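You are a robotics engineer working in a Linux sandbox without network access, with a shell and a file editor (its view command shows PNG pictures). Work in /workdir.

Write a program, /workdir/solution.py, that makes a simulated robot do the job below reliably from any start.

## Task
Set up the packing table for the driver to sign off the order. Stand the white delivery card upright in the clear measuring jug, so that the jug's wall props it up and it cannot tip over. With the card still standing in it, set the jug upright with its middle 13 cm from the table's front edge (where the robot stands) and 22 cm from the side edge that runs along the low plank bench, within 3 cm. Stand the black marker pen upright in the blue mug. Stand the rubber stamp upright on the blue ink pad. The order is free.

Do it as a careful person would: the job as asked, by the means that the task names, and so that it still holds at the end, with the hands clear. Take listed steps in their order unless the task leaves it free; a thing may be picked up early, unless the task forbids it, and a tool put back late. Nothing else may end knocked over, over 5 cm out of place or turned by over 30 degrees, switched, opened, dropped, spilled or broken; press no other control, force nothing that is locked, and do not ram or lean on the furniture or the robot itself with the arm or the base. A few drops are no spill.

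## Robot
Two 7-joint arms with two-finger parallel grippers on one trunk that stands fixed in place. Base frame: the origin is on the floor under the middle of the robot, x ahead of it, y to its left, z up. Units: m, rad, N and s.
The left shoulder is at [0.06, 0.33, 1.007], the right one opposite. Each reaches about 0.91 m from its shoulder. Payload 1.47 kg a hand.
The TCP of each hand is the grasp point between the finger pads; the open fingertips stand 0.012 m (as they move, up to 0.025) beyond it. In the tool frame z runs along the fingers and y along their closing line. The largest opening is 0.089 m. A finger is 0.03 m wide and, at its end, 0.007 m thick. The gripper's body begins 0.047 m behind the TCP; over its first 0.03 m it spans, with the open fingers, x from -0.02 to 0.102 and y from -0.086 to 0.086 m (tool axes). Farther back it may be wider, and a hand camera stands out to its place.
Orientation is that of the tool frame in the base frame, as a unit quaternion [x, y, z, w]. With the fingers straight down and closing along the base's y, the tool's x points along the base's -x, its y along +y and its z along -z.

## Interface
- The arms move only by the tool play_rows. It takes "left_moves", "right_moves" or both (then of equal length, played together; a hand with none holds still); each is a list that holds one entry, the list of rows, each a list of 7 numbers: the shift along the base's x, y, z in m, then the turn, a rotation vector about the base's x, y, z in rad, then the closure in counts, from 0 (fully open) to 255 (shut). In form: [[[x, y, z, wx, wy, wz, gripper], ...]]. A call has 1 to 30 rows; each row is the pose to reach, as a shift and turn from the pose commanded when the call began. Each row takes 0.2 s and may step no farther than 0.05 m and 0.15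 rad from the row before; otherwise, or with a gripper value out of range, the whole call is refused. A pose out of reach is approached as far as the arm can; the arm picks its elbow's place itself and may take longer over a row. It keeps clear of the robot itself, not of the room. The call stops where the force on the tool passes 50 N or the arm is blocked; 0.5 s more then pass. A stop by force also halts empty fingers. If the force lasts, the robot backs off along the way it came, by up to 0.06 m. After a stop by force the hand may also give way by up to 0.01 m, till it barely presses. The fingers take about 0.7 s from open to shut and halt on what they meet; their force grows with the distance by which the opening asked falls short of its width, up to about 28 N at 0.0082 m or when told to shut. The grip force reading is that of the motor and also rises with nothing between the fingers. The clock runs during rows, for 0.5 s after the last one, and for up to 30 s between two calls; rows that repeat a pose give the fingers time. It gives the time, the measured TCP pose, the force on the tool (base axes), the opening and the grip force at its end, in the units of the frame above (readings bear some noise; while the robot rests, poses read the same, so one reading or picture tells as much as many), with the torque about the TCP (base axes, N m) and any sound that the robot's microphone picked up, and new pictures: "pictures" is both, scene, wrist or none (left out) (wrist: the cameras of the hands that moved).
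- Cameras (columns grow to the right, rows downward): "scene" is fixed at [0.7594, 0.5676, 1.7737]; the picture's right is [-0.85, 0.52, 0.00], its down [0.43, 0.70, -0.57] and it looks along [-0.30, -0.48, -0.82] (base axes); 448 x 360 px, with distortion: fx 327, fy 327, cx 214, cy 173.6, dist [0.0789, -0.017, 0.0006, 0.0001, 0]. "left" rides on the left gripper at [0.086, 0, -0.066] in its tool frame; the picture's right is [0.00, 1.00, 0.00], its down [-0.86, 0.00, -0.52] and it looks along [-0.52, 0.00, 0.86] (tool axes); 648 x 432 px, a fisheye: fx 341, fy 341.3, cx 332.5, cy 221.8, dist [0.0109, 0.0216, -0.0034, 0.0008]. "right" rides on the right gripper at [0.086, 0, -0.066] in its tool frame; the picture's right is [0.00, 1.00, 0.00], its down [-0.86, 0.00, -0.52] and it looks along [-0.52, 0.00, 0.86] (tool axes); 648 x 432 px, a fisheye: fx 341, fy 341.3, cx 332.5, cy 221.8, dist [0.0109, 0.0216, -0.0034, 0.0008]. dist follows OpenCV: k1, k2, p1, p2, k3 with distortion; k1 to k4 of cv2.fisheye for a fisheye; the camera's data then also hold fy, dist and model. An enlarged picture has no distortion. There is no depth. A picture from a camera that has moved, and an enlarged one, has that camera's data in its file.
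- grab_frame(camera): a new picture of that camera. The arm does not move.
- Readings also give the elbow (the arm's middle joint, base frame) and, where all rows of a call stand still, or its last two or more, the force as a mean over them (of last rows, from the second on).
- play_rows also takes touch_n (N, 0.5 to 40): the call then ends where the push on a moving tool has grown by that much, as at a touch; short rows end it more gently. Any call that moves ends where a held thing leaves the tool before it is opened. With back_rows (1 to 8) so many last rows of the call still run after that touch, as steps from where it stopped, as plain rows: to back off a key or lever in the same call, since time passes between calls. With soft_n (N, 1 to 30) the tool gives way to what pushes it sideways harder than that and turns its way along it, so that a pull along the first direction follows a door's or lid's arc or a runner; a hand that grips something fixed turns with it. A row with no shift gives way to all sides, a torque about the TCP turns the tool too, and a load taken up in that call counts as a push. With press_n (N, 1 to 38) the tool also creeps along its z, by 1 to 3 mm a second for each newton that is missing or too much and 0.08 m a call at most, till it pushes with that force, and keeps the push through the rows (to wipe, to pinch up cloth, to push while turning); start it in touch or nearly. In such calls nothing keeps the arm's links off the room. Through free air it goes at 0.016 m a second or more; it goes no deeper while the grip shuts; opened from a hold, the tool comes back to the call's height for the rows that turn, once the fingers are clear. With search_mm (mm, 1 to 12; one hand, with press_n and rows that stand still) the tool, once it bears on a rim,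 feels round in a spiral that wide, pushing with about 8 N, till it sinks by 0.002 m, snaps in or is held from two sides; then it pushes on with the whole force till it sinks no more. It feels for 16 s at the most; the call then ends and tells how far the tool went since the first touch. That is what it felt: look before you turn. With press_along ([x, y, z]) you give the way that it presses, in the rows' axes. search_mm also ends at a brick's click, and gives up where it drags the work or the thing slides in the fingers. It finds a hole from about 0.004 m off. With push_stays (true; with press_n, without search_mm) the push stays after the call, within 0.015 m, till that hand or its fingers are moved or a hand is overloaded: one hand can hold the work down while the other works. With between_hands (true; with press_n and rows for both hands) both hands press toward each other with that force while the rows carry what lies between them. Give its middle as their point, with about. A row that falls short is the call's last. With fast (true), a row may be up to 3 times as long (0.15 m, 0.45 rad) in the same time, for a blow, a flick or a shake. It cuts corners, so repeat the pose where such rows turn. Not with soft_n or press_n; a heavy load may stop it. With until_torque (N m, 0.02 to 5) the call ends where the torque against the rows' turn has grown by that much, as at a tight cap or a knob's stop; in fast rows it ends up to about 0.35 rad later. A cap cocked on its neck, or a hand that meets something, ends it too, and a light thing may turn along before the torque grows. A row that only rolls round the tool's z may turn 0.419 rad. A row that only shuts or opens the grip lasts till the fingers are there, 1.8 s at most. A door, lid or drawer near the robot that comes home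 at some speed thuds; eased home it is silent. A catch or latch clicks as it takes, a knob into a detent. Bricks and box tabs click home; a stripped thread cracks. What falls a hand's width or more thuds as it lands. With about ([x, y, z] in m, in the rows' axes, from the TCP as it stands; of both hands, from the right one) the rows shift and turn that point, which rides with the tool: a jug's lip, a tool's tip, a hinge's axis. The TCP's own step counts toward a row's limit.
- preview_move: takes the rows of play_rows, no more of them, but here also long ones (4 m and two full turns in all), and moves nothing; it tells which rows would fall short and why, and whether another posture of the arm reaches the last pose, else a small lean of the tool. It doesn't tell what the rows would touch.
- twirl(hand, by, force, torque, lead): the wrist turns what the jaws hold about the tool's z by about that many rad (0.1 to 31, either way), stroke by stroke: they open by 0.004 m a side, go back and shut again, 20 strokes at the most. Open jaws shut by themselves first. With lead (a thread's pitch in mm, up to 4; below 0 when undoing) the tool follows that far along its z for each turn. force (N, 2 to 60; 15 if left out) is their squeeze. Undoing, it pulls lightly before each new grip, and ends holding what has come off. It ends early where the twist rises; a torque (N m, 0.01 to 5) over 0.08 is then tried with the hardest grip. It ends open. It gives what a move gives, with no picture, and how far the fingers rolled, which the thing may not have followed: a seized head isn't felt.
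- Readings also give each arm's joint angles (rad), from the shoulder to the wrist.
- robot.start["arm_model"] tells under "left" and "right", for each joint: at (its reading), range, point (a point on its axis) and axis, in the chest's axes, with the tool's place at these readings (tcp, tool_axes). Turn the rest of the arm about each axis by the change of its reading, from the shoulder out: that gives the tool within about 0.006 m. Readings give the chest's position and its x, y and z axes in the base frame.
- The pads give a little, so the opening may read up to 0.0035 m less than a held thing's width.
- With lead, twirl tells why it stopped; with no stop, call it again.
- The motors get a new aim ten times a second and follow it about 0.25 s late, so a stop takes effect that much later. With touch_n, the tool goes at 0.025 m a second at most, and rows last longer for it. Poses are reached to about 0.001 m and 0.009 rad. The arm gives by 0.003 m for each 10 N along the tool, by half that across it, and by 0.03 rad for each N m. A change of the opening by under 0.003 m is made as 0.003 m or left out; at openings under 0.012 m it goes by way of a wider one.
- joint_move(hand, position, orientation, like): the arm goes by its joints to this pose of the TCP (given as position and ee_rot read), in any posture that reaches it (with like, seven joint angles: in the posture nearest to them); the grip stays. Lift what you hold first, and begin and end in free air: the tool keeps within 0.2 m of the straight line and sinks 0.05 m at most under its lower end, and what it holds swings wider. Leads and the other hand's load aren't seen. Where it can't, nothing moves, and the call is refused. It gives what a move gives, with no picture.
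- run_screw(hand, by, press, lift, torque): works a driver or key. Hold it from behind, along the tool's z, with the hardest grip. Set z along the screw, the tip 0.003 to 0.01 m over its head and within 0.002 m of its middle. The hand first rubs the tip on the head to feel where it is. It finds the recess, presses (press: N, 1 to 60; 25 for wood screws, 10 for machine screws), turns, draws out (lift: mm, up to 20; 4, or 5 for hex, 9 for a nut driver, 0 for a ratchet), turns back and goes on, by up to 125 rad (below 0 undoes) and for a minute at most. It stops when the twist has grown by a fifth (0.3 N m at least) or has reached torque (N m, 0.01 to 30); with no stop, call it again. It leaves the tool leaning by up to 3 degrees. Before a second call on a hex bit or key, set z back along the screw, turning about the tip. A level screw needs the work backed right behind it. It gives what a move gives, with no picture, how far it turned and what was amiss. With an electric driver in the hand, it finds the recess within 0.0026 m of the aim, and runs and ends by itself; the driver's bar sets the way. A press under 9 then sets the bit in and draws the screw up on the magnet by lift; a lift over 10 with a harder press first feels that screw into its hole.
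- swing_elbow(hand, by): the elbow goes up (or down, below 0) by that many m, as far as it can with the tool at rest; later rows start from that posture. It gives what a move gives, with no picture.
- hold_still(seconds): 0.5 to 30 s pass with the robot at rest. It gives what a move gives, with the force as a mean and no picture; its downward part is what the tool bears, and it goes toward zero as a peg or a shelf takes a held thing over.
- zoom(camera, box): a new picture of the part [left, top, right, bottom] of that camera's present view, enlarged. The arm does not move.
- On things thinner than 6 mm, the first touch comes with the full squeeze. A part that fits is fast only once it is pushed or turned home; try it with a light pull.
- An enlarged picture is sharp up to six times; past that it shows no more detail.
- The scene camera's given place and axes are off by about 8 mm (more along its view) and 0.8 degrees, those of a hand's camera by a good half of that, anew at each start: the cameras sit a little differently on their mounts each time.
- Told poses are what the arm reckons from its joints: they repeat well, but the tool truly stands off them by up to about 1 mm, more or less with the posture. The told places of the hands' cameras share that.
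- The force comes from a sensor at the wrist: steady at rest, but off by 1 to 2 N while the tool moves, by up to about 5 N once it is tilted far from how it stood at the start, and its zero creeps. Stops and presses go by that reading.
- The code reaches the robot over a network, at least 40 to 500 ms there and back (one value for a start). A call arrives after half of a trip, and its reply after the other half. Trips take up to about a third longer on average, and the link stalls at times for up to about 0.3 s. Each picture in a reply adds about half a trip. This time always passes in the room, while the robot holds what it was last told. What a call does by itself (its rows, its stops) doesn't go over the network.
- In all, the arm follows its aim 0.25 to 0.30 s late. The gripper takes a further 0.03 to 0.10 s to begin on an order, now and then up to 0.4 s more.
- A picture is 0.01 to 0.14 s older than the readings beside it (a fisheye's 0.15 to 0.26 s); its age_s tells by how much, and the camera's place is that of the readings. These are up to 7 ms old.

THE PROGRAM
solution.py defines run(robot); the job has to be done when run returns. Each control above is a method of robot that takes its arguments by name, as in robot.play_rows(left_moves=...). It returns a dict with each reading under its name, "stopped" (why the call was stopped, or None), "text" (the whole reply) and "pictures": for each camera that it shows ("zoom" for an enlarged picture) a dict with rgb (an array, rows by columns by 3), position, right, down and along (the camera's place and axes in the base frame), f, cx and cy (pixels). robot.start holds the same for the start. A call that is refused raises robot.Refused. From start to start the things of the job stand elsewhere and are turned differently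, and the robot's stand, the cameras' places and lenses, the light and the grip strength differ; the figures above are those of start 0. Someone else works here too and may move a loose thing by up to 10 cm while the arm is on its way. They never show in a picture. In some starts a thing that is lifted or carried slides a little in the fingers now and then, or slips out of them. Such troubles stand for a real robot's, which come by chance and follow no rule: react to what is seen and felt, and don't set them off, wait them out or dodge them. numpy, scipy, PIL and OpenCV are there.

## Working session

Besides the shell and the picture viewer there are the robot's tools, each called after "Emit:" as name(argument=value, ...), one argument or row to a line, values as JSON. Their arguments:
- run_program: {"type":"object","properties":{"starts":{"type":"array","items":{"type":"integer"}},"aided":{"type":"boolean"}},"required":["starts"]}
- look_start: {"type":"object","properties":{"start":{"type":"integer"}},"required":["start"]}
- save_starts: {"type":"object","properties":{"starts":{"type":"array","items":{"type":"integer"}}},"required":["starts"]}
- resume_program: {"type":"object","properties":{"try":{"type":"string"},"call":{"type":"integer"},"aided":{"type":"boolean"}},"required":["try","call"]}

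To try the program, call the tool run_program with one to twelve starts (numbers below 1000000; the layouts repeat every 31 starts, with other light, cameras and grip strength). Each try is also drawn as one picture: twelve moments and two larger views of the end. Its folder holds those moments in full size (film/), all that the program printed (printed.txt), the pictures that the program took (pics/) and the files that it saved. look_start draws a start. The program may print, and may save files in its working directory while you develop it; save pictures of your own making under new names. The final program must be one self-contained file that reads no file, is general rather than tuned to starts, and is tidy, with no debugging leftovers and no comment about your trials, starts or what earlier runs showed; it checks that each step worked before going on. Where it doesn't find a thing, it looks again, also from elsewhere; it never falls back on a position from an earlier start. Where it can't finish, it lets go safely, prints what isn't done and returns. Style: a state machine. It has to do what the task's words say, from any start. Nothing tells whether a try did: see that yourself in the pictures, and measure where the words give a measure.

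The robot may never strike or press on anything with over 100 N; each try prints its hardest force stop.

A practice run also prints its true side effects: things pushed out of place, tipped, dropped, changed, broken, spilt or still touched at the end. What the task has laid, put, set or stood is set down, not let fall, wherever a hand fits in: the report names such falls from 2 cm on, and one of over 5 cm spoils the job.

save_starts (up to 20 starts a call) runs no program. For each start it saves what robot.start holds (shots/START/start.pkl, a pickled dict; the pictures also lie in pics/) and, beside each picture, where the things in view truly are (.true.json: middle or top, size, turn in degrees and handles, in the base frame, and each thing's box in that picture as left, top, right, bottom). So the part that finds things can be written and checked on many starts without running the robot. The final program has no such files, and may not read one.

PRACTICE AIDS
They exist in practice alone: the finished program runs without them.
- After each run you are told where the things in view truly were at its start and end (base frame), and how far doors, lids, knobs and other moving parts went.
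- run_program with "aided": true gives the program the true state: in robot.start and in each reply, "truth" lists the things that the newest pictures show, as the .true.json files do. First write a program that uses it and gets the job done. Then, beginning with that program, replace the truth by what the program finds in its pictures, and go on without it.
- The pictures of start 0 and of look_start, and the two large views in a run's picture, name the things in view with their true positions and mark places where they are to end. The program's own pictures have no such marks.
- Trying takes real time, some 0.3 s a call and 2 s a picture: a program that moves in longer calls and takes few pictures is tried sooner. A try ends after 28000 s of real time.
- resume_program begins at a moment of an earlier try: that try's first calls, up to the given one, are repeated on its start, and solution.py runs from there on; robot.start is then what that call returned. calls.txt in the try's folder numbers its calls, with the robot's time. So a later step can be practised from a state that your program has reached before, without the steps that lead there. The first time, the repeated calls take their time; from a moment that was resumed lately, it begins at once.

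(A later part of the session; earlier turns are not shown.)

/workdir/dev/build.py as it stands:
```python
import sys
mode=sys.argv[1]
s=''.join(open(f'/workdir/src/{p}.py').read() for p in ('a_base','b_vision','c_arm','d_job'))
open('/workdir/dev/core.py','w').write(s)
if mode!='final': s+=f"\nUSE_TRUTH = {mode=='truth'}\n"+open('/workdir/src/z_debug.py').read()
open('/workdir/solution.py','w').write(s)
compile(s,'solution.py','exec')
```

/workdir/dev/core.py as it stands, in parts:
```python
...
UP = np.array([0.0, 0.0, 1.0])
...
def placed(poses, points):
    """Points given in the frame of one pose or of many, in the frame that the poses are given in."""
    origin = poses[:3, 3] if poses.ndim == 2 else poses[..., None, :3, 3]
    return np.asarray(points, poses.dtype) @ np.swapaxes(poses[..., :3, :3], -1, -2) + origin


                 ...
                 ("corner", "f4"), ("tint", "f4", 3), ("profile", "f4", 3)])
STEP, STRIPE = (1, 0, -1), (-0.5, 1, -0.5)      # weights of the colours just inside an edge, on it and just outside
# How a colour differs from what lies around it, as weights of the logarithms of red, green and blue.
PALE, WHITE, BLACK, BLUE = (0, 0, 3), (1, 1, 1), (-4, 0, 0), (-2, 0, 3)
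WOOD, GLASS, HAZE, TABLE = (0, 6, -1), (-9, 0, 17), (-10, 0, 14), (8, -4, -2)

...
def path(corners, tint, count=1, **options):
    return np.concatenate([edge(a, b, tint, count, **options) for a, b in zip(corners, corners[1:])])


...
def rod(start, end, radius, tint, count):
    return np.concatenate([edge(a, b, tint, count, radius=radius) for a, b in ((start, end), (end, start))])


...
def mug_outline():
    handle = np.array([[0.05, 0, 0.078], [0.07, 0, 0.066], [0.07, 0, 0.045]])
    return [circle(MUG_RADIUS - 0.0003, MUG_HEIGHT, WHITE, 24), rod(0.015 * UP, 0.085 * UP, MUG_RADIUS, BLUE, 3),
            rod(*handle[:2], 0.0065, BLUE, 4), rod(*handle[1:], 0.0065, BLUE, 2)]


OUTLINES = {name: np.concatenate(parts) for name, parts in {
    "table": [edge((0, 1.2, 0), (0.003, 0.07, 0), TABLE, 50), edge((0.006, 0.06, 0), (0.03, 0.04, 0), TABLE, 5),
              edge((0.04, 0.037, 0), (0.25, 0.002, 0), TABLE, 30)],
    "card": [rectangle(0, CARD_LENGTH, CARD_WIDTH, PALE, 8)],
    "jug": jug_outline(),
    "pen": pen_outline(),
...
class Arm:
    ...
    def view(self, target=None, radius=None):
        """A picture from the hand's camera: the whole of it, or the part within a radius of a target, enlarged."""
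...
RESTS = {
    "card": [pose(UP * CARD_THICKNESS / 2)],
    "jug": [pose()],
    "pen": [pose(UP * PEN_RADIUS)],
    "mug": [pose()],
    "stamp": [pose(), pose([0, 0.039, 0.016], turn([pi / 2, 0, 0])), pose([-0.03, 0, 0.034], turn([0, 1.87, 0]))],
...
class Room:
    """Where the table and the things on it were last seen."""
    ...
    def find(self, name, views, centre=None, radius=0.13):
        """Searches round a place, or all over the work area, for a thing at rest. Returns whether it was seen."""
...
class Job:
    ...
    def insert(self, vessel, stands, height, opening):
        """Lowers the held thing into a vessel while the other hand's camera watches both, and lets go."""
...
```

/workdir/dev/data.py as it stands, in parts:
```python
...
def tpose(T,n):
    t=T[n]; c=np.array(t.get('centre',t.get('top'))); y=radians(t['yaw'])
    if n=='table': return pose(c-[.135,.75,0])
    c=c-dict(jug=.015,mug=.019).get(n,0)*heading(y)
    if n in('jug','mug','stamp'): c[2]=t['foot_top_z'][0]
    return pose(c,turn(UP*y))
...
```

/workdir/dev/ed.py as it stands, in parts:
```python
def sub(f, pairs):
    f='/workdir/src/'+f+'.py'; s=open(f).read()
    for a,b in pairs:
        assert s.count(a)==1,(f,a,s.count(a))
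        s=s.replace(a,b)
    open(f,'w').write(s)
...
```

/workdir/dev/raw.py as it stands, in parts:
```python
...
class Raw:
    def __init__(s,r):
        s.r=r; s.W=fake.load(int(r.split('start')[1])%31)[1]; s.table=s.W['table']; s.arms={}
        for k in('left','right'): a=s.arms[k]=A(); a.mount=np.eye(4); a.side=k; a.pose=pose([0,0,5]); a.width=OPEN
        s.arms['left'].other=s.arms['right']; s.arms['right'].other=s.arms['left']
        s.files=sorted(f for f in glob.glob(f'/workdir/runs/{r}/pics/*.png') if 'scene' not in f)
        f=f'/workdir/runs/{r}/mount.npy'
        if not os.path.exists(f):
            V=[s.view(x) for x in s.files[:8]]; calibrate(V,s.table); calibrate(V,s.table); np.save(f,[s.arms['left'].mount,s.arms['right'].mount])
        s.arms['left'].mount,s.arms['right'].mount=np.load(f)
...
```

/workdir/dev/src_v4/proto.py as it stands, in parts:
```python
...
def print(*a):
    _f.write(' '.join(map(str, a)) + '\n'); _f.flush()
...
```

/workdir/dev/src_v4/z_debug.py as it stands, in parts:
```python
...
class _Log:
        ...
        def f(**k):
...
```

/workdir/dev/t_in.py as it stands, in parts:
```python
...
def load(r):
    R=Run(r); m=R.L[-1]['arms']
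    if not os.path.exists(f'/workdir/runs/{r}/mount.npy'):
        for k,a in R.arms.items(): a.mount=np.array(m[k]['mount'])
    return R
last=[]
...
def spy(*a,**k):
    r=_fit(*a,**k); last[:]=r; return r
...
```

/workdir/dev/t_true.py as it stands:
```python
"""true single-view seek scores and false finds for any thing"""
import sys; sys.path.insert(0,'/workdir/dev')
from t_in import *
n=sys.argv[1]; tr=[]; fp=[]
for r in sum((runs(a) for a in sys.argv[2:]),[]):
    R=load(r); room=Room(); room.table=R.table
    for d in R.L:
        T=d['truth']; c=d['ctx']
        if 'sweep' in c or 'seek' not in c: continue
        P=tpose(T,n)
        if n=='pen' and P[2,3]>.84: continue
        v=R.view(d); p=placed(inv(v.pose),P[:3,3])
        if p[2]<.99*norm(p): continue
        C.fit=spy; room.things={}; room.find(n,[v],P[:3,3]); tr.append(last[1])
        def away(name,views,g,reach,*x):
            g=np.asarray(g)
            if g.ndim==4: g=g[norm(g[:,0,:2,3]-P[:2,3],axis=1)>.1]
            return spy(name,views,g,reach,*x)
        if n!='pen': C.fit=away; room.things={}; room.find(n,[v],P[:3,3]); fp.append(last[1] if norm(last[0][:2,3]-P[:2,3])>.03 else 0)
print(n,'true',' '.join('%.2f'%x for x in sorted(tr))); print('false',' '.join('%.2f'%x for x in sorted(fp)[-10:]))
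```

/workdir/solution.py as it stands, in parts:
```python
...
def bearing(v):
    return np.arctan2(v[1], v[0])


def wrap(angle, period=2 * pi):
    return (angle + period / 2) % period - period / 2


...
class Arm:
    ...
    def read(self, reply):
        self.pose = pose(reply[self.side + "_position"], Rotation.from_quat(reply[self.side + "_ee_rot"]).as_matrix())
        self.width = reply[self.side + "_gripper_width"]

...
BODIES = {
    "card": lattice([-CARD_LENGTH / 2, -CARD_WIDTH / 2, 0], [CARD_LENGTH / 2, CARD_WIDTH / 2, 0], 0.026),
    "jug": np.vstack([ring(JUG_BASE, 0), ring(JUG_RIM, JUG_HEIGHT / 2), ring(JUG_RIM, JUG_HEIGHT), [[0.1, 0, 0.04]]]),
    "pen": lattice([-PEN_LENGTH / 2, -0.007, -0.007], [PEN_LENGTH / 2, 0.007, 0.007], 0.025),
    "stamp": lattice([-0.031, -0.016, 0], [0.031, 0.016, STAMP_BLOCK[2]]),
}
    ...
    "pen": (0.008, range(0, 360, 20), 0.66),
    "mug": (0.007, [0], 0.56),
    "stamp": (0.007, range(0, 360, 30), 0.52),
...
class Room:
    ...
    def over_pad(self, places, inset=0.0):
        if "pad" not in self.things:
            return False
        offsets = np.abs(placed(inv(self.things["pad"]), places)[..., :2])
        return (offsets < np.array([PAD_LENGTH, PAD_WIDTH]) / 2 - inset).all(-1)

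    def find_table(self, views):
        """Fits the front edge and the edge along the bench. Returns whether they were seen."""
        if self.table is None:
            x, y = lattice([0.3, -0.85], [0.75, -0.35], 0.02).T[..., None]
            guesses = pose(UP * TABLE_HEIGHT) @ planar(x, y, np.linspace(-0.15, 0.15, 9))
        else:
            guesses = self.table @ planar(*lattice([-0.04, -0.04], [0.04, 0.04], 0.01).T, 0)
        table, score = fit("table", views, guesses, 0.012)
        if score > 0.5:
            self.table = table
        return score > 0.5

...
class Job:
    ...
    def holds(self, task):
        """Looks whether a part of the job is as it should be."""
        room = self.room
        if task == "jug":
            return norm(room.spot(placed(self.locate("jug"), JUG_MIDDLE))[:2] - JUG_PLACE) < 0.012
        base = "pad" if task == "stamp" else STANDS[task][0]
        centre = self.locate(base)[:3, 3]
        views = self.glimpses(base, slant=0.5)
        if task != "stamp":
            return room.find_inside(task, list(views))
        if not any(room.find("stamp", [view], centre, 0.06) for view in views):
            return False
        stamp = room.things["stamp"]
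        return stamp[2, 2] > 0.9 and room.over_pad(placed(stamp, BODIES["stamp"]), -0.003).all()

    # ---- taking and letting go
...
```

```bash
cd /workdir && cat dev/ed.py && cat dev/t_st.py && python3 - <<'EOF'
import sys; sys.path.insert(0,'dev')
from ed import *
sub('b_vision',[
("STEP, STRIPE = (1, 0, -1), (-0.5, 1, -0.5)      # weights of the colours just inside an edge, on it and just outside\n",
 "# Weights of the colours just inside an edge, on it and just outside.\nSTEP, STRIPE, SOLID = (1, 0, -1), (-0.5, 1, -0.5), (0, 1, 0)\n"),
("PALE, WHITE, BLACK, BLUE = (0, 0, 3), (1, 1, 1), (-4, 0, 0), (-2, 0, 3)\n","PALE, WHITE, BLACK, BLUE, GLAZE = (0, 0, 3), (1, 1, 1), (-4, 0, 0), (-2, 0, 3), (-4, 0, 4)\n"),
("    handle = np.array([[0.05, 0, 0.078], [0.07, 0, 0.066], [0.07, 0, 0.045]])\n","    handle = np.array([[0.048, 0, 0.082], [0.059, 0, 0.078], [0.067, 0, 0.067], [0.07, 0, 0.052]])\n"),
("            rod(*handle[:2], 0.0065, BLUE, 4), rod(*handle[1:], 0.0065, BLUE, 2)]\n",
 "            path(handle, GLAZE, radius=0.006), path(handle[::-1], GLAZE, radius=0.006),\n            path(handle, GLAZE, 2, profile=SOLID)]\n"),
])
EOF
python3 dev/build.py debug; python3 dev/build.py final; cp dev/final_v4.py solution.py; grep -n GLAZE dev/core.py
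```

```text
def sub(f, pairs):
    f='/workdir/src/'+f+'.py'; s=open(f).read()
    for a,b in pairs:
        assert s.count(a)==1,(f,a,s.count(a))
        s=s.replace(a,b)
    open(f,'w').write(s)
def between(f,a,b):
    s=open('/workdir/src/'+f+'.py').read(); i=s.index(a); return s[i:s.index(b,i)]
"""stamp: sweep, lying, on pad"""
import sys; sys.path.insert(0,'/workdir/dev')
from t_in import *
import itertools
n='stamp'
for r in sum((runs(a) for a in sys.argv[1:]),[]):
    R=load(r); room=Room(); room.table=R.table; o=[]
    T=R.L[0]['truth']; V=R.sweep(); ok=room.find(n,V); o.append('sweep %.2f(%.0f)'%(last[1],1e3*norm(last[0][:3,3]-tpose(T,n)[:3,3])))
    for c,g in itertools.groupby(R.L,key=lambda d:d['ctx']):
        g=list(g); T=g[-1]['truth']
        if c.startswith('right_stamp') and len(g)==3 or c.startswith('pick_stamp') and T[n].get('tilt',0)>10 and 'seek' in c:
            ctr=np.array(T[n]['centre'])
            for V in ([[R.view(d) for d in g]] if c.startswith('right') else [[R.view(g[-1])]]):
                room.things={}; room.find(n,V,ctr,.06 if len(V)>1 else .13); o.append('lying%d %.2f(%.0f up %.1f)'%(len(V),last[1],1e3*norm(placed(last[0],[0,0,.039])-ctr),last[0][2,2]))
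        if c.endswith('holds') or c.endswith('holds/glimpses'):
            if len(g)==3 and norm(np.array(T[n]['centre'][:2])-tpose(T,'pad')[:2,3])<.03:
                V=[R.view(d) for d in g]; p=placed(inv(V[0].pose),np.array(T[n]['centre']))
                if p[2]<.97*norm(p): continue
                room.things={'pad':tpose(T,'pad')}; room.find(n,V,tpose(T,'pad')[:3,3],.06); o.append('onpad %.2f(%.0f)'%(last[1],1e3*norm(placed(last[0],[0,0,.039])-T[n]['centre'])))
    print(r,' '.join(o),flush=True)
252:PALE, WHITE, BLACK, BLUE, GLAZE = (0, 0, 3), (1, 1, 1), (-4, 0, 0), (-2, 0, 3), (-4, 0, 4)
325:            path(handle, GLAZE, radius=0.006), path(handle[::-1], GLAZE, radius=0.006),
326:            path(handle, GLAZE, 2, profile=SOLID)]
```

```bash
cd /workdir && cat > dev/t_st2.py <<'EOF'
"""stamp: best upright fit on views of a lying stamp"""
import sys; sys.path.insert(0,'/workdir/dev')
from t_in import *
n='stamp'; rests=list(C.RESTS[n])
for r in sum((runs(a) for a in sys.argv[1:]),[]):
    R=load(r); room=Room(); room.table=R.table; o=[]
    for d in R.L:
        T=d['truth']; c=d['ctx']
        if T[n].get('tilt',0)>30 and 'glimpses' in c or c.startswith('right_stamp') and 'take' not in c and 'put' not in c:
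            v=R.view(d); ctr=np.array(T[n]['centre']); p=placed(inv(v.pose),ctr)
            if p[2]<.95*norm(p): continue
            s=[]
            for rs in (rests[:1],rests):
                C.RESTS[n]=rs; room.things={}; room.find(n,[v],ctr,.06); s.append('%.2f/%.0f'%(last[1],last[0][2,2]))
            o.append(' '.join(s))
    print(r,' | '.join(o),flush=True)
EOF
export OMP_NUM_THREADS=1; (timeout 570 python3 dev/t_handle.py '033*' '029*' > /tmp/h1.txt &) ; timeout 500 python3 dev/t_st2.py '019*' '020*' '010*';  timeout 300 python3 dev/t_true.py mug '021*'; sleep 20; cat /tmp/h1.txt
```

```text
019_start17 
019_start18 
019_start19 
019_start20 
020_start2 0.38/1 0.90/0 | 0.50/1 0.89/0 | 0.49/1 0.90/0
020_start17 0.45/1 0.92/0 | 0.49/1 0.90/0 | 0.48/1 0.89/0
020_start20 
010_start3 
010_start9 
mug true 0.45 0.46 0.46 0.73 0.73 0.78 0.78 0.78 0.78 0.78 0.79 0.79 0.81 0.81 0.81
false 0.46 0.46 0.49 0.49 0.50 0.50 0.51 0.52 0.52 0.53
033_start146 sweep 1 t149:0 s165:154 s169:170 t177:0 s179:0 s181:0 s185:0 t205:0 s208:1 s210:6 s213:1
033_start147 sweep 3 t129:0 s143:2 s146:2 t154:0 s157:4 s159:0 s162:164 t184:0 s186:3 s188:1 s191:163
033_start148 sweep 2 t133:0 s147:- s150:- t158:1 s160:1 s163:5 s166:2 t187:1 s189:1 s191:4 s195:2
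033_start149 sweep 1 t132:1 s148:- s151:- t159:1 s162:0 s164:4 s167:0 t188:1 s191:0 s193:3 s196:0
033_start150 sweep 3 t140:1 s152:- s156:- t164:1 s166:1 s168:177 s172:2 t193:0 s195:0 s197:177 s200:3
033_start151 sweep 0 t132:0 s146:- s149:- t157:0 s159:0 s161:0 s165:1 t186:0 s188:0 s190:0 s194:1
033_start152 sweep 1 t155:1 s169:6 s172:5 t180:6 s182:7 s185:18 s188:9 t224:6 s226:9 s228:18 s232:10
033_start153 sweep 5 t127:0 s141:0 s144:0 t152:0 s155:1 s157:3 s160:157 t182:0 s184:0 s186:3 s189:147
033_start154 sweep 1 t151:0 s167:3 s170:2 t178:0 s180:2 s182:3 s186:11 t206:0 s209:2 s211:2 s214:11
033_start155 sweep 0 t122:0 s135:4 s138:4 t146:0 s148:0 s151:2 s154:- t175:0 s177:0 s180:2 s183:-
033_start156 sweep 0 t118:0 s132:20 s135:21 t144:0 s146:1 s148:4 s152:2 t173:0 s175:1 s177:2 s181:3
033_start157 sweep 3 t141:0 s155:14 s158:- t166:1 s168:1 s170:4 s174:160 t194:0 s197:1 s199:4 s202:158
029_start128 sweep 2 t139:1 s153:- s156:- t164:1 s166:1 s168:12 s172:1 t203:0 s205:2 s207:12 s210:2
029_start129 sweep 1 t138:0 s152:6 s155:2 t163:1 s165:1 s168:144 s171:0 t198:1 s200:1 s202:145 s205:0
029_start130 sweep 0 t137:1 s151:163 s154:162 t162:0 s164:4 s166:162 s170:1 t196:1 s198:5 s201:150 s204:0
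029_start131 sweep 2 t136:1 s151:154 s155:156 t163:1 s165:0 s167:148 s171:3 t197:1 s199:1 s201:148 s205:3
```

```bash
cd /workdir && cat > dev/t_mug.py <<'EOF'
"""old and new mug outline: score and position error by context; false finds"""
import sys; sys.path.insert(0,'/workdir/dev')
from t_in import *
h=np.array([[0.05, 0, 0.078], [0.07, 0, 0.066], [0.07, 0, 0.045]]); NEW=C.OUTLINES['mug']
OLD=np.concatenate([NEW[:30],rod(*h[:2], 0.0065, BLUE, 4), rod(*h[1:], 0.0065, BLUE, 2)])
o={}
for r in sum((runs(a) for a in sys.argv[1:]),[]):
    R=load(r); room=Room(); room.table=R.table
    for d in R.L:
        T=d['truth']; c=d['ctx']; P=tpose(T,'mug')
        if 'watch' in c and 'pen' in c: k='watch'
        elif 'seek' in c and 'sweep' not in c: k='seek'
        else: continue
        v=R.view(d); p=placed(inv(v.pose),P[:3,3]+.06*UP)
        centred=p[2]>.995*norm(p)
        if k=='seek' and p[2]<.99*norm(p): continue
        for m,O in (('old',OLD),('new',NEW)):
            C.OUTLINES['mug']=O; C.fit=spy; room.things={}; room.find('mug',[v],P[:3,3])
            if k=='watch' or centred: o.setdefault((k,m),[]).append((last[1],1e3*norm(last[0][:2,3]-P[:2,3]),r[-2:],c))
            def away(name,views,g,reach,*x):
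                g=np.asarray(g)
                if g.ndim==4: g=g[norm(g[:,0,:2,3]-P[:2,3],axis=1)>.06]
                return spy(name,views,g,reach,*x)
            C.fit=away; room.things={}; room.find('mug',[v],P[:3,3])
            if norm(last[0][:2,3]-P[:2,3])>.02: o.setdefault(('false',m),[]).append((-last[1],0,r[-2:],c))
for k in sorted(o): print(k,' '.join('%.2f(%.1f)'%x[:2] for x in sorted(o[k])[:22]), sorted(o[k])[0][2:])
EOF
export OMP_NUM_THREADS=1; (timeout 570 python3 dev/t_mug.py '019*' '020*' '032*' '010*' > /tmp/h1.txt 2>&1 &) ; timeout 570 python3 dev/t_mug.py '021*'; sleep 45; cat /tmp/h1.txt
```

```text
('false', 'new') -0.56(0.0) -0.54(0.0) -0.53(0.0) -0.52(0.0) -0.51(0.0) -0.51(0.0) -0.50(0.0) -0.50(0.0) -0.50(0.0) -0.49(0.0) -0.49(0.0) -0.49(0.0) -0.46(0.0) -0.46(0.0) -0.45(0.0) -0.42(0.0) -0.40(0.0) -0.40(0.0) -0.39(0.0) -0.39(0.0) -0.38(0.0) -0.37(0.0) ('24', 'stand_pen/insert/watch')
('false', 'old') -0.54(0.0) -0.52(0.0) -0.51(0.0) -0.50(0.0) -0.49(0.0) -0.49(0.0) -0.46(0.0) -0.45(0.0) -0.45(0.0) -0.45(0.0) -0.45(0.0) -0.45(0.0) -0.44(0.0) -0.44(0.0) -0.42(0.0) -0.41(0.0) -0.41(0.0) -0.39(0.0) -0.38(0.0) -0.38(0.0) -0.35(0.0) -0.34(0.0) ('22', 'pick_pen/locate/seek/<genexpr>')
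('watch', 'new') 0.74(1.5) 0.77(2.0) 0.77(2.4) 0.77(3.0) 0.78(1.5) 0.79(1.3) 0.79(1.1) 0.79(1.5) 0.80(1.5) 0.82(3.0) 0.82(2.3) 0.82(1.7) 0.82(1.5) 0.84(1.6) 0.87(3.7) 0.88(3.1) ('21', 'stand_pen/insert/watch')
('watch', 'old') 0.66(1.7) 0.69(2.1) 0.69(2.8) 0.69(2.2) 0.71(1.4) 0.71(1.4) 0.73(1.6) 0.74(2.8) 0.76(2.5) 0.77(1.9) 0.78(1.4) 0.79(3.3) 0.79(2.9) 0.80(1.9) 0.81(1.8) 0.81(1.7) ('26', 'stand_pen/insert/watch')
('false', 'new') -0.59(0.0) -0.54(0.0) -0.52(0.0) -0.49(0.0) -0.49(0.0) -0.49(0.0) -0.48(0.0) -0.46(0.0) -0.46(0.0) -0.46(0.0) -0.46(0.0) -0.45(0.0) -0.44(0.0) -0.43(0.0) -0.41(0.0) -0.41(0.0) -0.36(0.0) -0.35(0.0) -0.34(0.0) ('t9', 'stand_pen/insert/watch')
('false', 'old') -0.53(0.0) -0.53(0.0) -0.51(0.0) -0.48(0.0) -0.47(0.0) -0.46(0.0) -0.45(0.0) -0.45(0.0) -0.41(0.0) -0.40(0.0) -0.39(0.0) -0.39(0.0) -0.38(0.0) -0.37(0.0) -0.36(0.0) -0.36(0.0) -0.35(0.0) -0.34(0.0) -0.33(0.0) ('38', 'pick_pen/locate/seek/<genexpr>')
('watch', 'new') 0.78(2.3) 0.78(2.9) 0.80(2.5) 0.81(2.1) 0.84(2.0) 0.87(3.5) 0.89(2.0) 0.89(3.5) 0.91(3.8) 0.92(3.0) 0.92(3.1) ('t9', 'stand_pen/insert/watch')
('watch', 'old') 0.73(3.5) 0.74(3.3) 0.76(2.8) 0.77(2.0) 0.77(2.6) 0.78(3.2) 0.79(3.0) 0.80(3.4) 0.80(1.7) 0.83(2.0) 0.86(2.1) ('38', 'stand_pen/insert/watch')
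```

```bash
cd /workdir && python3 - <<'EOF'
import sys; sys.path.insert(0,'dev')
from ed import *
sub('d_job',[
('    "mug": (0.007, [0], 0.56),','    "mug": (0.007, [0], 0.62),'),
('''        if not any(room.find("stamp", [view], centre, 0.06) for view in views):
            return False
        stamp = room.things["stamp"]
        return stamp[2, 2] > 0.9 and room.over_pad(placed(stamp, BODIES["stamp"]), -0.003).all()
''','''        return any(room.find("stamp", [view], centre, 0.06) and room.stamp_stands_on_pad() for view in views)
'''),
('''    def find_table(self, views):
        """Fits the front edge''','''    def stamp_stands_on_pad(self):
        stamp = self.things["stamp"]
        return stamp[2, 2] > 0.9 and self.over_pad(placed(stamp, BODIES["stamp"]), -0.003).all()

    def find_table(self, views):
        """Fits the front edge'''),
])
EOF
python3 dev/build.py debug; python3 dev/build.py final; awk 'length>120' solution.py; diff solution.py dev/final_v4.py
cat > /tmp/t10.py <<'EOF'
import sys; sys.path.insert(0,'/workdir/dev')
from raw import *
_f=C.fit
def spy(*x,**k):
    r=_f(*x,**k); spy.last=r; return r
C.fit=spy
names=[os.path.basename(p) for a in sys.argv[1:] for p in sorted(glob.glob('/workdir/runs/'+a))]
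o=[]
for r in names:
    R=Raw(r); room=Room(); room.table=R.table; M=R.W['mug']
    ok=room.find('mug',[R.view(x) for x in R.files[2:8]]); F,s=spy.last
    o.append('%s:%.2f(%.0f,%.0f)'%(r[-3:],s,1e3*norm(F[:2,3]-M[:2,3]),abs(np.degrees(wrap(bearing(F[:3,0])-bearing(M[:3,0]))))))
print(' '.join(o))
EOF
export OMP_NUM_THREADS=1; (timeout 570 python3 /tmp/t10.py '033*' '029*' > /tmp/h1.txt 2>&1 &) ; timeout 570 python3 /tmp/t10.py '030*' '028*'; sleep 10; cat /tmp/h1.txt
```

```text
249,250c249
< # Weights of the colours just inside an edge, on it and just outside.
< STEP, STRIPE, SOLID = (1, 0, -1), (-0.5, 1, -0.5), (0, 1, 0)
---
> STEP, STRIPE = (1, 0, -1), (-0.5, 1, -0.5)      # weights of the colours just inside an edge, on it and just outside
252c251
< PALE, WHITE, BLACK, BLUE, GLAZE = (0, 0, 3), (1, 1, 1), (-4, 0, 0), (-2, 0, 3), (-4, 0, 4)
---
> PALE, WHITE, BLACK, BLUE = (0, 0, 3), (1, 1, 1), (-4, 0, 0), (-2, 0, 3)
323c322
<     handle = np.array([[0.048, 0, 0.082], [0.059, 0, 0.078], [0.067, 0, 0.067], [0.07, 0, 0.052]])
---
>     handle = np.array([[0.05, 0, 0.078], [0.07, 0, 0.066], [0.07, 0, 0.045]])
325,326c324
<             path(handle, GLAZE, radius=0.006), path(handle[::-1], GLAZE, radius=0.006),
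<             path(handle, GLAZE, 2, profile=SOLID)]
---
>             rod(*handle[:2], 0.0065, BLUE, 4), rod(*handle[1:], 0.0065, BLUE, 2)]
572c570
<     "mug": (0.007, [0], 0.62),
---
>     "mug": (0.007, [0], 0.56),
615,618d612
<     def stamp_stands_on_pad(self):
<         stamp = self.things["stamp"]
<         return stamp[2, 2] > 0.9 and self.over_pad(placed(stamp, BODIES["stamp"]), -0.003).all()
< 
928c922,925
<         return any(room.find("stamp", [view], centre, 0.06) and room.stamp_stands_on_pad() for view in views)
---
>         if not any(room.find("stamp", [view], centre, 0.06) for view in views):
>             return False
>         stamp = room.things["stamp"]
>         return stamp[2, 2] > 0.9 and room.over_pad(placed(stamp, BODIES["stamp"]), -0.003).all()
134:0.77(1,2) 135:0.74(2,5) 136:0.81(0,1) 137:0.79(2,1) 138:0.78(3,0) 139:0.86(0,0) 140:0.79(2,3) 141:0.70(3,5) 142:0.79(2,0) 143:0.78(2,1) 144:0.73(2,3) 145:0.77(2,1) 124:0.81(3,0) 125:0.81(2,1) 126:0.75(3,4) 127:0.82(1,1) t29:0.79(1,5) t30:0.80(0,1)
146:0.81(1,1) 147:0.77(1,3) 148:0.83(2,2) 149:0.77(1,1) 150:0.78(2,3) 151:0.77(2,0) 152:0.81(2,0) 153:0.72(3,5) 154:0.79(1,1) 155:0.81(2,1) 156:0.81(3,0) 157:0.75(2,3) 128:0.78(2,2) 129:0.79(1,1) 130:0.79(1,0) 131:0.71(1,2) 132:0.79(2,0) 133:0.79(1,0)
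```

```bash
cd /workdir && cp solution.py dev/final_v5.py && rm -rf dev/src_v5 && cp -r src dev/src_v5 && python3 -c "import ast;ast.parse(open('solution.py').read())"
```

```text
(no output)
```

Emit:
run_program(
  starts=[158,159,160,161,162,163,164,165,166,167,168,169],
)

```text
start 158: the program ran to its end; ended at 454 s after 186 calls; force stops 0; side effects: none; picture: runs/034_start158/film.png
truly, at the start (base frame, m): delivery card middle [0.656, -0.33, 0.821], turned -88.0 degrees; measuring jug middle [0.708, -0.098, 0.892], turned -90.0 degrees; packing table front top [0.685, 0.1, 0.82], turned -90.0 degrees; marker pen middle [0.703, 0.063, 0.829], turned 5.0 degrees; mug middle [0.722, 0.162, 0.867], turned -27.0 degrees; rubber stamp middle [0.643, 0.278, 0.859], turned -149.0 degrees; ink pad top [0.683, 0.41, 0.834], turned -77.0 degrees
truly, at the end (base frame, m): delivery card middle [0.683, -0.449, 0.886], turned 82.0 degrees; measuring jug middle [0.68, -0.436, 0.892], turned -120.0 degrees; packing table front top [0.685, 0.1, 0.82], turned -90.0 degrees; marker pen middle [0.72, 0.154, 0.894], turned 131.0 degrees; mug middle [0.722, 0.162, 0.867], turned -27.0 degrees; rubber stamp middle [0.681, 0.412, 0.873], turned -78.0 degrees; ink pad top [0.683, 0.41, 0.834], turned -77.0 degrees
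truly, parts that move: green stapler cover turns from 4 (shut) to 125 (open) degrees: 4.5 at the start, 4.5 to 4.5 on the way, 4.5 at the end; green stapler magazine turns from 14 (shut) to 0 (open) degrees: 14 at the start, 14 to 14 on the way, 14 at the end; black stapler magazine turns from 14 (shut) to 0 (open) degrees: 14 at the start, 14 to 14 on the way, 14 at the end; staple drawer slides from 0 (shut) to 300 (open) mm: 0 at the start, 0 to 0 on the way, 0 at the end; black stapler cover turns from 4 (shut) to 125 (open) degrees: 4.5 at the start, 4.5 to 4.5 on the way, 4.5 at the end

start 159: the program ran to its end; ended at 1324 s after 637 calls; force stops 0; side effects: none; picture: runs/034_start159/film.png
truly, at the start (base frame, m): delivery card middle [0.588, -0.277, 0.821], turned 120.0 degrees; measuring jug middle [0.609, 0.02, 0.892], turned -90.0 degrees; packing table front top [0.585, 0.2, 0.82], turned -90.0 degrees; marker pen middle [0.483, 0.194, 0.829], turned 114.0 degrees; mug middle [0.604, 0.197, 0.867], turned -140.0 degrees; rubber stamp middle [0.489, 0.374, 0.859], turned -91.0 degrees; ink pad top [0.59, 0.404, 0.834], turned -34.0 degrees
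truly, at the end (base frame, m): delivery card middle [0.59, -0.337, 0.883], turned -56.0 degrees; measuring jug middle [0.58, -0.337, 0.892], turned -91.0 degrees; packing table front top [0.585, 0.2, 0.82], turned -90.0 degrees; marker pen middle [0.633, 0.195, 0.894], turned -37.0 degrees; mug middle [0.604, 0.197, 0.867], turned -140.0 degrees; rubber stamp middle [0.588, 0.404, 0.873], turned -38.0 degrees; ink pad top [0.59, 0.404, 0.834], turned -34.0 degrees; ink pad middle [0.61, 0.434, 0.828], turned -34.0 degrees
truly, parts that move: green stapler cover turns from 4 (shut) to 125 (open) degrees: 4.5 at the start, 4.5 to 4.5 on the way, 4.5 at the end; green stapler magazine turns from 14 (shut) to 0 (open) degrees: 14 at the start, 14 to 14 on the way, 14 at the end; black stapler magazine turns from 14 (shut) to 0 (open) degrees: 14 at the start, 14 to 14 on the way, 14 at the end; staple drawer slides from 0 (shut) to 300 (open) mm: 0 at the start, 0 to 0 on the way, 0 at the end; black stapler cover turns from 4 (shut) to 125 (open) degrees: 4.5 at the start, 4.5 to 4.5 on the way, 4.5 at the end
CHECK: the mug is not to be seen
CHECK: the mug is not to be seen
PICK_PEN: the mug is not to be seen
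PICK_PEN: the mug is not to be seen
PICK_PEN: the mug is not to be seen
PICK_PEN: the mug is not to be seen
PICK_PEN: the mug is not to be seen
PICK_PEN: the mug is not to be seen
PICK_PEN: the mug is not to be seen
PICK_PEN: the mug is not to be seen
PICK_PEN: the mug is not to be seen
PICK_PEN: the mug is not to be seen
Not done: the marker pen standing in the mug

start 160: the program ran to its end; ended at 475 s after 179 calls; force stops 0; side effects: mug was pushed out of place; picture: runs/034_start160/film.png
truly, at the start (base frame, m): delivery card middle [0.537, -0.306, 0.821], turned -134.0 degrees; measuring jug middle [0.592, -0.04, 0.892], turned -90.0 degrees; packing table front top [0.585, 0.1, 0.82], turned -90.0 degrees; marker pen middle [0.49, 0.09, 0.829], turned -74.0 degrees; mug middle [0.598, 0.116, 0.867], turned -11.0 degrees; rubber stamp middle [0.535, 0.414, 0.859], turned 19.0 degrees; ink pad top [0.602, 0.267, 0.834], turned 90.0 degrees
truly, at the end (base frame, m): delivery card middle [0.597, -0.442, 0.885], turned -44.0 degrees; measuring jug middle [0.581, -0.44, 0.892], turned -89.0 degrees; packing table front top [0.585, 0.1, 0.82], turned -90.0 degrees; marker pen middle [0.574, 0.04, 0.894], turned 119.0 degrees; mug middle [0.582, 0.063, 0.867], turned 13.0 degrees; rubber stamp middle [0.602, 0.268, 0.873], turned 91.0 degrees; ink pad top [0.602, 0.267, 0.834], turned 90.0 degrees; ink pad middle [0.566, 0.267, 0.828], turned 90.0 degrees
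truly, parts that move: green stapler cover turns from 4 (shut) to 125 (open) degrees: 4.5 at the start, 4.5 to 4.5 on the way, 4.5 at the end; green stapler magazine turns from 14 (shut) to 0 (open) degrees: 14 at the start, 14 to 14 on the way, 14 at the end; black stapler magazine turns from 14 (shut) to 0 (open) degrees: 14 at the start, 14 to 14 on the way, 14 at the end; staple drawer slides from 0 (shut) to 300 (open) mm: 0 at the start, 0 to 0 on the way, 0 at the end; black stapler cover turns from 4 (shut) to 125 (open) degrees: 4.5 at the start, 4.5 to 4.5 on the way, 4.5 at the end
SET_STAMP: the stamp slipped out of the fingers
PICK_PEN: the left hand met something

start 161: the program ran to its end; ended at 500 s after 188 calls; force stops 0; side effects: none; picture: runs/034_start161/film.png
truly, at the start (base frame, m): delivery card middle [0.654, -0.277, 0.821], turned 34.0 degrees; measuring jug middle [0.701, -0.054, 0.892], turned -90.0 degrees; packing table front top [0.685, 0.15, 0.82], turned -90.0 degrees; marker pen middle [0.579, 0.004, 0.829], turned -110.0 degrees; mug middle [0.716, 0.136, 0.867], turned 5.0 degrees; rubber stamp middle [0.664, 0.31, 0.859], turned -35.0 degrees; ink pad top [0.679, 0.455, 0.834], turned 56.0 degrees
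truly, at the end (base frame, m): delivery card middle [0.685, -0.396, 0.885], turned 97.0 degrees; measuring jug middle [0.678, -0.388, 0.892], turned -106.0 degrees; packing table front top [0.685, 0.15, 0.82], turned -90.0 degrees; marker pen middle [0.69, 0.152, 0.893], turned 113.0 degrees; mug middle [0.716, 0.136, 0.867], turned 5.0 degrees; rubber stamp middle [0.682, 0.455, 0.873], turned -119.0 degrees; ink pad top [0.679, 0.455, 0.834], turned 56.0 degrees
truly, parts that move: green stapler cover turns from 4 (shut) to 125 (open) degrees: 4.5 at the start, 4.5 to 4.5 on the way, 4.5 at the end; green stapler magazine turns from 14 (shut) to 0 (open) degrees: 14 at the start, 14 to 14 on the way, 14 at the end; black stapler magazine turns from 14 (shut) to 0 (open) degrees: 14 at the start, 14 to 14 on the way, 14 at the end; staple drawer slides from 0 (shut) to 300 (open) mm: 0 at the start, 0 to 0 on the way, 0 at the end; black stapler cover turns from 4 (shut) to 125 (open) degrees: 4.5 at the start, 4.5 to 4.5 on the way, 4.5 at the end
PICK_CARD: the fingers did not close on the card

start 162: the program ran to its end; ended at 417 s after 161 calls; force stops 0; side effects: none; picture: runs/034_start162/film.png
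truly, at the start (base frame, m): delivery card middle [0.555, -0.24, 0.821], turned -101.0 degrees; measuring jug middle [0.584, -0.011, 0.892], turned -90.0 degrees; packing table front top [0.585, 0.2, 0.82], turned -90.0 degrees; marker pen middle [0.559, 0.158, 0.829], turned 178.0 degrees; mug middle [0.638, 0.23, 0.867], turned 0.0 degrees; rubber stamp middle [0.508, 0.276, 0.859], turned -61.0 degrees; ink pad top [0.589, 0.415, 0.834], turned -47.0 degrees
truly, at the end (base frame, m): delivery card middle [0.599, -0.336, 0.885], turned -44.0 degrees; measuring jug middle [0.581, -0.333, 0.892], turned -90.0 degrees; packing table front top [0.585, 0.2, 0.82], turned -90.0 degrees; marker pen middle [0.633, 0.214, 0.894], turned -44.0 degrees; mug middle [0.638, 0.23, 0.867], turned 0.0 degrees; rubber stamp middle [0.588, 0.415, 0.873], turned -46.0 degrees; ink pad top [0.589, 0.415, 0.834], turned -47.0 degrees; ink pad middle [0.615, 0.44, 0.828], turned -47.0 degrees
truly, parts that move: green stapler cover turns from 4 (shut) to 125 (open) degrees: 4.5 at the start, 4.5 to 4.5 on the way, 4.5 at the end; green stapler magazine turns from 14 (shut) to 0 (open) degrees: 14 at the start, 14 to 14 on the way, 14 at the end; black stapler magazine turns from 14 (shut) to 0 (open) degrees: 14 at the start, 14 to 14 on the way, 14 at the end; staple drawer slides from 0 (shut) to 300 (open) mm: 0 at the start, 0 to 0 on the way, 0 at the end; black stapler cover turns from 4 (shut) to 125 (open) degrees: 4.5 at the start, 4.5 to 4.5 on the way, 4.5 at the end

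start 163: the program ran to its end; ended at 678 s after 265 calls; force stops 0; side effects: none; picture: runs/034_start163/film.png
truly, at the start (base frame, m): delivery card middle [0.603, -0.302, 0.821], turned 133.0 degrees; measuring jug middle [0.659, -0.045, 0.892], turned -90.0 degrees; packing table front top [0.635, 0.15, 0.82], turned -90.0 degrees; marker pen middle [0.527, 0.132, 0.829], turned -114.0 degrees; mug middle [0.669, 0.192, 0.867], turned -21.0 degrees; rubber stamp middle [0.637, 0.33, 0.859], turned 78.0 degrees; ink pad top [0.636, 0.479, 0.834], turned 82.0 degrees
truly, at the end (base frame, m): delivery card middle [0.645, -0.389, 0.885], turned -61.0 degrees; measuring jug middle [0.63, -0.389, 0.892], turned -96.0 degrees; packing table front top [0.635, 0.15, 0.82], turned -90.0 degrees; marker pen middle [0.663, 0.182, 0.894], turned -55.0 degrees; mug middle [0.669, 0.192, 0.867], turned -21.0 degrees; rubber stamp middle [0.636, 0.482, 0.873], turned 82.0 degrees; ink pad top [0.636, 0.479, 0.834], turned 82.0 degrees; ink pad middle [0.6, 0.484, 0.828], turned 82.0 degrees
truly, parts that move: green stapler cover turns from 4 (shut) to 125 (open) degrees: 4.5 at the start, 4.5 to 4.5 on the way, 4.5 at the end; green stapler magazine turns from 14 (shut) to 0 (open) degrees: 14 at the start, 14 to 14 on the way, 14 at the end; black stapler magazine turns from 14 (shut) to 0 (open) degrees: 14 at the start, 14 to 14 on the way, 14 at the end; staple drawer slides from 0 (shut) to 300 (open) mm: 0 at the start, 0 to 0 on the way, 0 at the end; black stapler cover turns from 4 (shut) to 125 (open) degrees: 4.5 at the start, 4.5 to 4.5 on the way, 4.5 at the end; label drawer slides from 0 (shut) to 300 (open) mm: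 0 at the start, 0 to 0 on the way, 0 at the end
SLIDE_CARD: the card is no longer where it was
STAND_CARD: the card slipped out of the fingers
STAND_CARD: the card slipped out of the fingers
STAND_CARD: the card cannot be brought into the jug
RECOVER: no clear way for the right hand

start 164: the program ran to its end; ended at 427 s after 160 calls; force stops 0; side effects: none; picture: runs/034_start164/film.png
truly, at the start (base frame, m): delivery card middle [0.601, -0.147, 0.821], turned 15.0 degrees; measuring jug middle [0.636, 0.008, 0.892], turned -90.0 degrees; packing table front top [0.635, 0.15, 0.82], turned -90.0 degrees; marker pen middle [0.54, 0.108, 0.829], turned -86.0 degrees; mug middle [0.688, 0.18, 0.867], turned 0.0 degrees; rubber stamp middle [0.598, 0.48, 0.859], turned 1.0 degrees; ink pad top [0.682, 0.37, 0.834], turned 97.0 degrees
truly, at the end (base frame, m): delivery card middle [0.641, -0.394, 0.885], turned 121.0 degrees; measuring jug middle [0.629, -0.388, 0.892], turned -90.0 degrees; packing table front top [0.635, 0.15, 0.82], turned -90.0 degrees; marker pen middle [0.682, 0.163, 0.894], turned -48.0 degrees; mug middle [0.688, 0.18, 0.867], turned 0.0 degrees; rubber stamp middle [0.681, 0.369, 0.873], turned -81.0 degrees; ink pad top [0.682, 0.37, 0.834], turned 97.0 degrees
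truly, parts that move: green stapler cover turns from 4 (shut) to 125 (open) degrees: 4.5 at the start, 4.5 to 4.5 on the way, 4.5 at the end; green stapler magazine turns from 14 (shut) to 0 (open) degrees: 14 at the start, 14 to 14 on the way, 14 at the end; black stapler magazine turns from 14 (shut) to 0 (open) degrees: 14 at the start, 14 to 14 on the way, 14 at the end; staple drawer slides from 0 (shut) to 300 (open) mm: 0 at the start, 0 to 0 on the way, 0 at the end; black stapler cover turns from 4 (shut) to 125 (open) degrees: 4.5 at the start, 4.5 to 4.5 on the way, 4.5 at the end

start 165: the program ran to its end; ended at 536 s after 235 calls; force stops 1, the hardest at 50 N; side effects: none; picture: runs/034_start165/film.png
truly, at the start (base frame, m): delivery card middle [0.579, -0.337, 0.821], turned -94.0 degrees; measuring jug middle [0.613, -0.08, 0.892], turned -90.0 degrees; packing table front top [0.585, 0.1, 0.82], turned -90.0 degrees; marker pen middle [0.494, 0.008, 0.829], turned 85.0 degrees; mug middle [0.605, 0.103, 0.867], turned 84.0 degrees; rubber stamp middle [0.565, 0.424, 0.859], turned 14.0 degrees; ink pad top [0.662, 0.266, 0.834], turned 11.0 degrees
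truly, at the end (base frame, m): delivery card middle [0.59, -0.448, 0.885], turned 115.0 degrees; measuring jug middle [0.58, -0.441, 0.892], turned -91.0 degrees; packing table front top [0.585, 0.1, 0.82], turned -90.0 degrees; marker pen middle [0.606, 0.08, 0.895], turned -38.0 degrees; mug middle [0.605, 0.103, 0.867], turned 84.0 degrees; rubber stamp middle [0.664, 0.265, 0.873], turned 13.0 degrees; ink pad top [0.662, 0.266, 0.834], turned 11.0 degrees
truly, parts that move: green stapler cover turns from 4 (shut) to 125 (open) degrees: 4.5 at the start, 4.5 to 4.5 on the way, 4.5 at the end; green stapler magazine turns from 14 (shut) to 0 (open) degrees: 14 at the start, 14 to 14 on the way, 14 at the end; black stapler magazine turns from 14 (shut) to 0 (open) degrees: 14 at the start, 14 to 14 on the way, 14 at the end; staple drawer slides from 0 (shut) to 300 (open) mm: 0 at the start, 0 to 0 on the way, 0 at the end; black stapler cover turns from 4 (shut) to 125 (open) degrees: 4.5 at the start, 4.5 to 4.5 on the way, 4.5 at the end
STAND_CARD: the card slipped out of the fingers
PICK_PEN: the pen slipped out of the fingers
PICK_PEN: the left hand met something

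start 166: the program ran to its end; ended at 400 s after 161 calls; force stops 0; side effects: none; picture: runs/034_start166/film.png
truly, at the start (base frame, m): delivery card middle [0.568, -0.182, 0.821], turned 152.0 degrees; measuring jug middle [0.603, 0.067, 0.892], turned -90.0 degrees; packing table front top [0.585, 0.2, 0.82], turned -90.0 degrees; marker pen middle [0.493, 0.088, 0.829], turned 71.0 degrees; mug middle [0.641, 0.235, 0.867], turned -95.0 degrees; rubber stamp middle [0.665, 0.328, 0.859], turned -6.0 degrees; ink pad top [0.576, 0.477, 0.834], turned -130.0 degrees
truly, at the end (base frame, m): delivery card middle [0.596, -0.344, 0.885], turned -53.0 degrees; measuring jug middle [0.581, -0.339, 0.892], turned -90.0 degrees; packing table front top [0.585, 0.2, 0.82], turned -90.0 degrees; marker pen middle [0.626, 0.262, 0.893], turned 143.0 degrees; mug middle [0.641, 0.235, 0.867], turned -95.0 degrees; rubber stamp middle [0.575, 0.472, 0.873], turned 48.0 degrees; ink pad top [0.576, 0.477, 0.834], turned -130.0 degrees; ink pad middle [0.604, 0.454, 0.828], turned -130.0 degrees
truly, parts that move: green stapler cover turns from 4 (shut) to 125 (open) degrees: 4.5 at the start, 4.5 to 4.5 on the way, 4.5 at the end; green stapler magazine turns from 14 (shut) to 0 (open) degrees: 14 at the start, 14 to 14 on the way, 14 at the end; black stapler magazine turns from 14 (shut) to 0 (open) degrees: 14 at the start, 14 to 14 on the way, 14 at the end; staple drawer slides from 0 (shut) to 300 (open) mm: 0 at the start, 0 to 0 on the way, 0 at the end; black stapler cover turns from 4 (shut) to 125 (open) degrees: 4.5 at the start, 4.5 to 4.5 on the way, 4.5 at the end

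start 167: the program ran to its end; ended at 526 s after 191 calls; force stops 0; side effects: none; picture: runs/034_start167/film.png
truly, at the start (base frame, m): delivery card middle [0.663, -0.366, 0.821], turned 38.0 degrees; measuring jug middle [0.724, -0.079, 0.892], turned -90.0 degrees; packing table front top [0.685, 0.1, 0.82], turned -90.0 degrees; marker pen middle [0.571, -0.01, 0.829], turned -107.0 degrees; mug middle [0.719, 0.164, 0.867], turned 8.0 degrees; rubber stamp middle [0.585, 0.187, 0.859], turned -74.0 degrees; ink pad top [0.652, 0.326, 0.834], turned -33.0 degrees
truly, at the end (base frame, m): delivery card middle [0.68, -0.448, 0.885], turned 81.0 degrees; measuring jug middle [0.676, -0.436, 0.892], turned -120.0 degrees; packing table front top [0.685, 0.1, 0.82], turned -90.0 degrees; marker pen middle [0.706, 0.142, 0.894], turned 101.0 degrees; mug middle [0.719, 0.164, 0.867], turned 8.0 degrees; rubber stamp middle [0.65, 0.327, 0.873], turned -34.0 degrees; ink pad top [0.652, 0.326, 0.834], turned -33.0 degrees
truly, parts that move: green stapler cover turns from 4 (shut) to 125 (open) degrees: 4.5 at the start, 4.5 to 4.5 on the way, 4.5 at the end; green stapler magazine turns from 14 (shut) to 0 (open) degrees: 14 at the start, 14 to 14 on the way, 14 at the end; black stapler magazine turns from 14 (shut) to 0 (open) degrees: 14 at the start, 14 to 14 on the way, 14 at the end; staple drawer slides from 0 (shut) to 300 (open) mm: 0 at the start, 0 to 0 on the way, 0 at the end; black stapler cover turns from 4 (shut) to 125 (open) degrees: 4.5 at the start, 4.5 to 4.5 on the way, 4.5 at the end
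PICK_CARD: the fingers did not close on the card
STAND_PEN: the pen slipped out of the fingers

start 168: the program ran to its end; ended at 455 s after 160 calls; force stops 0; side effects: none; picture: runs/034_start168/film.png
truly, at the start (base frame, m): delivery card middle [0.64, -0.256, 0.821], turned 29.0 degrees; measuring jug middle [0.688, -0.089, 0.892], turned -90.0 degrees; packing table front top [0.685, 0.15, 0.82], turned -90.0 degrees; marker pen middle [0.567, 0.031, 0.829], turned 99.0 degrees; mug middle [0.62, 0.178, 0.867], turned -2.0 degrees; rubber stamp middle [0.632, 0.489, 0.859], turned -49.0 degrees; ink pad top [0.682, 0.306, 0.834], turned 83.0 degrees
truly, at the end (base frame, m): delivery card middle [0.683, -0.585, 0.885], turned 66.0 degrees; measuring jug middle [0.682, -0.572, 0.892], turned -136.0 degrees; packing table front top [0.685, 0.15, 0.82], turned -90.0 degrees; marker pen middle [0.616, 0.164, 0.894], turned 136.0 degrees; mug middle [0.62, 0.178, 0.867], turned -2.0 degrees; rubber stamp middle [0.681, 0.306, 0.873], turned -95.0 degrees; ink pad top [0.682, 0.306, 0.834], turned 83.0 degrees
truly, parts that move: green stapler magazine turns from 14 (shut) to 0 (open) degrees: 14 at the start, 14 to 14 on the way, 14 at the end; green stapler cover turns from 4 (shut) to 125 (open) degrees: 4.5 at the start, 4.5 to 4.5 on the way, 4.5 at the end; black stapler magazine turns from 14 (shut) to 0 (open) degrees: 14 at the start, 14 to 14 on the way, 14 at the end; black stapler cover turns from 4 (shut) to 125 (open) degrees: 4.5 at the start, 4.5 to 4.5 on the way, 4.5 at the end; staple drawer slides from 0 (shut) to 300 (open) mm: 0 at the start, 0 to 0 on the way, 0 at the end; orange stapler cover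 turns from 4 (shut) to 125 (open) degrees: 4.4 at the start, 4.4 to 4.4 on the way, 4.4 at the end; orange stapler magazine turns from 14 (shut) to 0 (open) degrees: 14 at the start, 14 to 14 on the way, 14 at the end; label drawer slides from 0 (shut) to 300 (open) mm: 0 at the start, 0 to 0 on the way, 0 at the end

start 169: the program ran to its end; ended at 435 s after 158 calls; force stops 0; side effects: none; picture: runs/034_start169/film.png
truly, at the start (base frame, m): delivery card middle [0.547, -0.304, 0.821], turned -148.0 degrees; measuring jug middle [0.592, -0.045, 0.892], turned -90.0 degrees; packing table front top [0.585, 0.15, 0.82], turned -90.0 degrees; marker pen middle [0.5, 0.1, 0.829], turned -90.0 degrees; mug middle [0.591, 0.176, 0.867], turned -3.0 degrees; rubber stamp middle [0.689, 0.344, 0.859], turned 127.0 degrees; ink pad top [0.548, 0.524, 0.834], turned 96.0 degrees
truly, at the end (base frame, m): delivery card middle [0.592, -0.396, 0.885], turned -63.0 degrees; measuring jug middle [0.581, -0.389, 0.892], turned -91.0 degrees; packing table front top [0.585, 0.15, 0.82], turned -90.0 degrees; marker pen middle [0.584, 0.16, 0.894], turned -54.0 degrees; mug middle [0.591, 0.176, 0.867], turned -2.0 degrees; rubber stamp middle [0.549, 0.524, 0.873], turned 97.0 degrees; ink pad top [0.548, 0.524, 0.834], turned 96.0 degrees; ink pad middle [0.512, 0.52, 0.828], turned 96.0 degrees
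truly, parts that move: green stapler cover turns from 4 (shut) to 125 (open) degrees: 4.5 at the start, 4.5 to 4.5 on the way, 4.5 at the end; green stapler magazine turns from 14 (shut) to 0 (open) degrees: 14 at the start, 14 to 14 on the way, 14 at the end; black stapler magazine turns from 14 (shut) to 0 (open) degrees: 14 at the start, 14 to 14 on the way, 14 at the end; staple drawer slides from 0 (shut) to 300 (open) mm: 0 at the start, 0 to 0 on the way, 0 at the end; black stapler cover turns from 4 (shut) to 125 (open) degrees: 4.5 at the start, 4.5 to 4.5 on the way, 4.5 at the end
```

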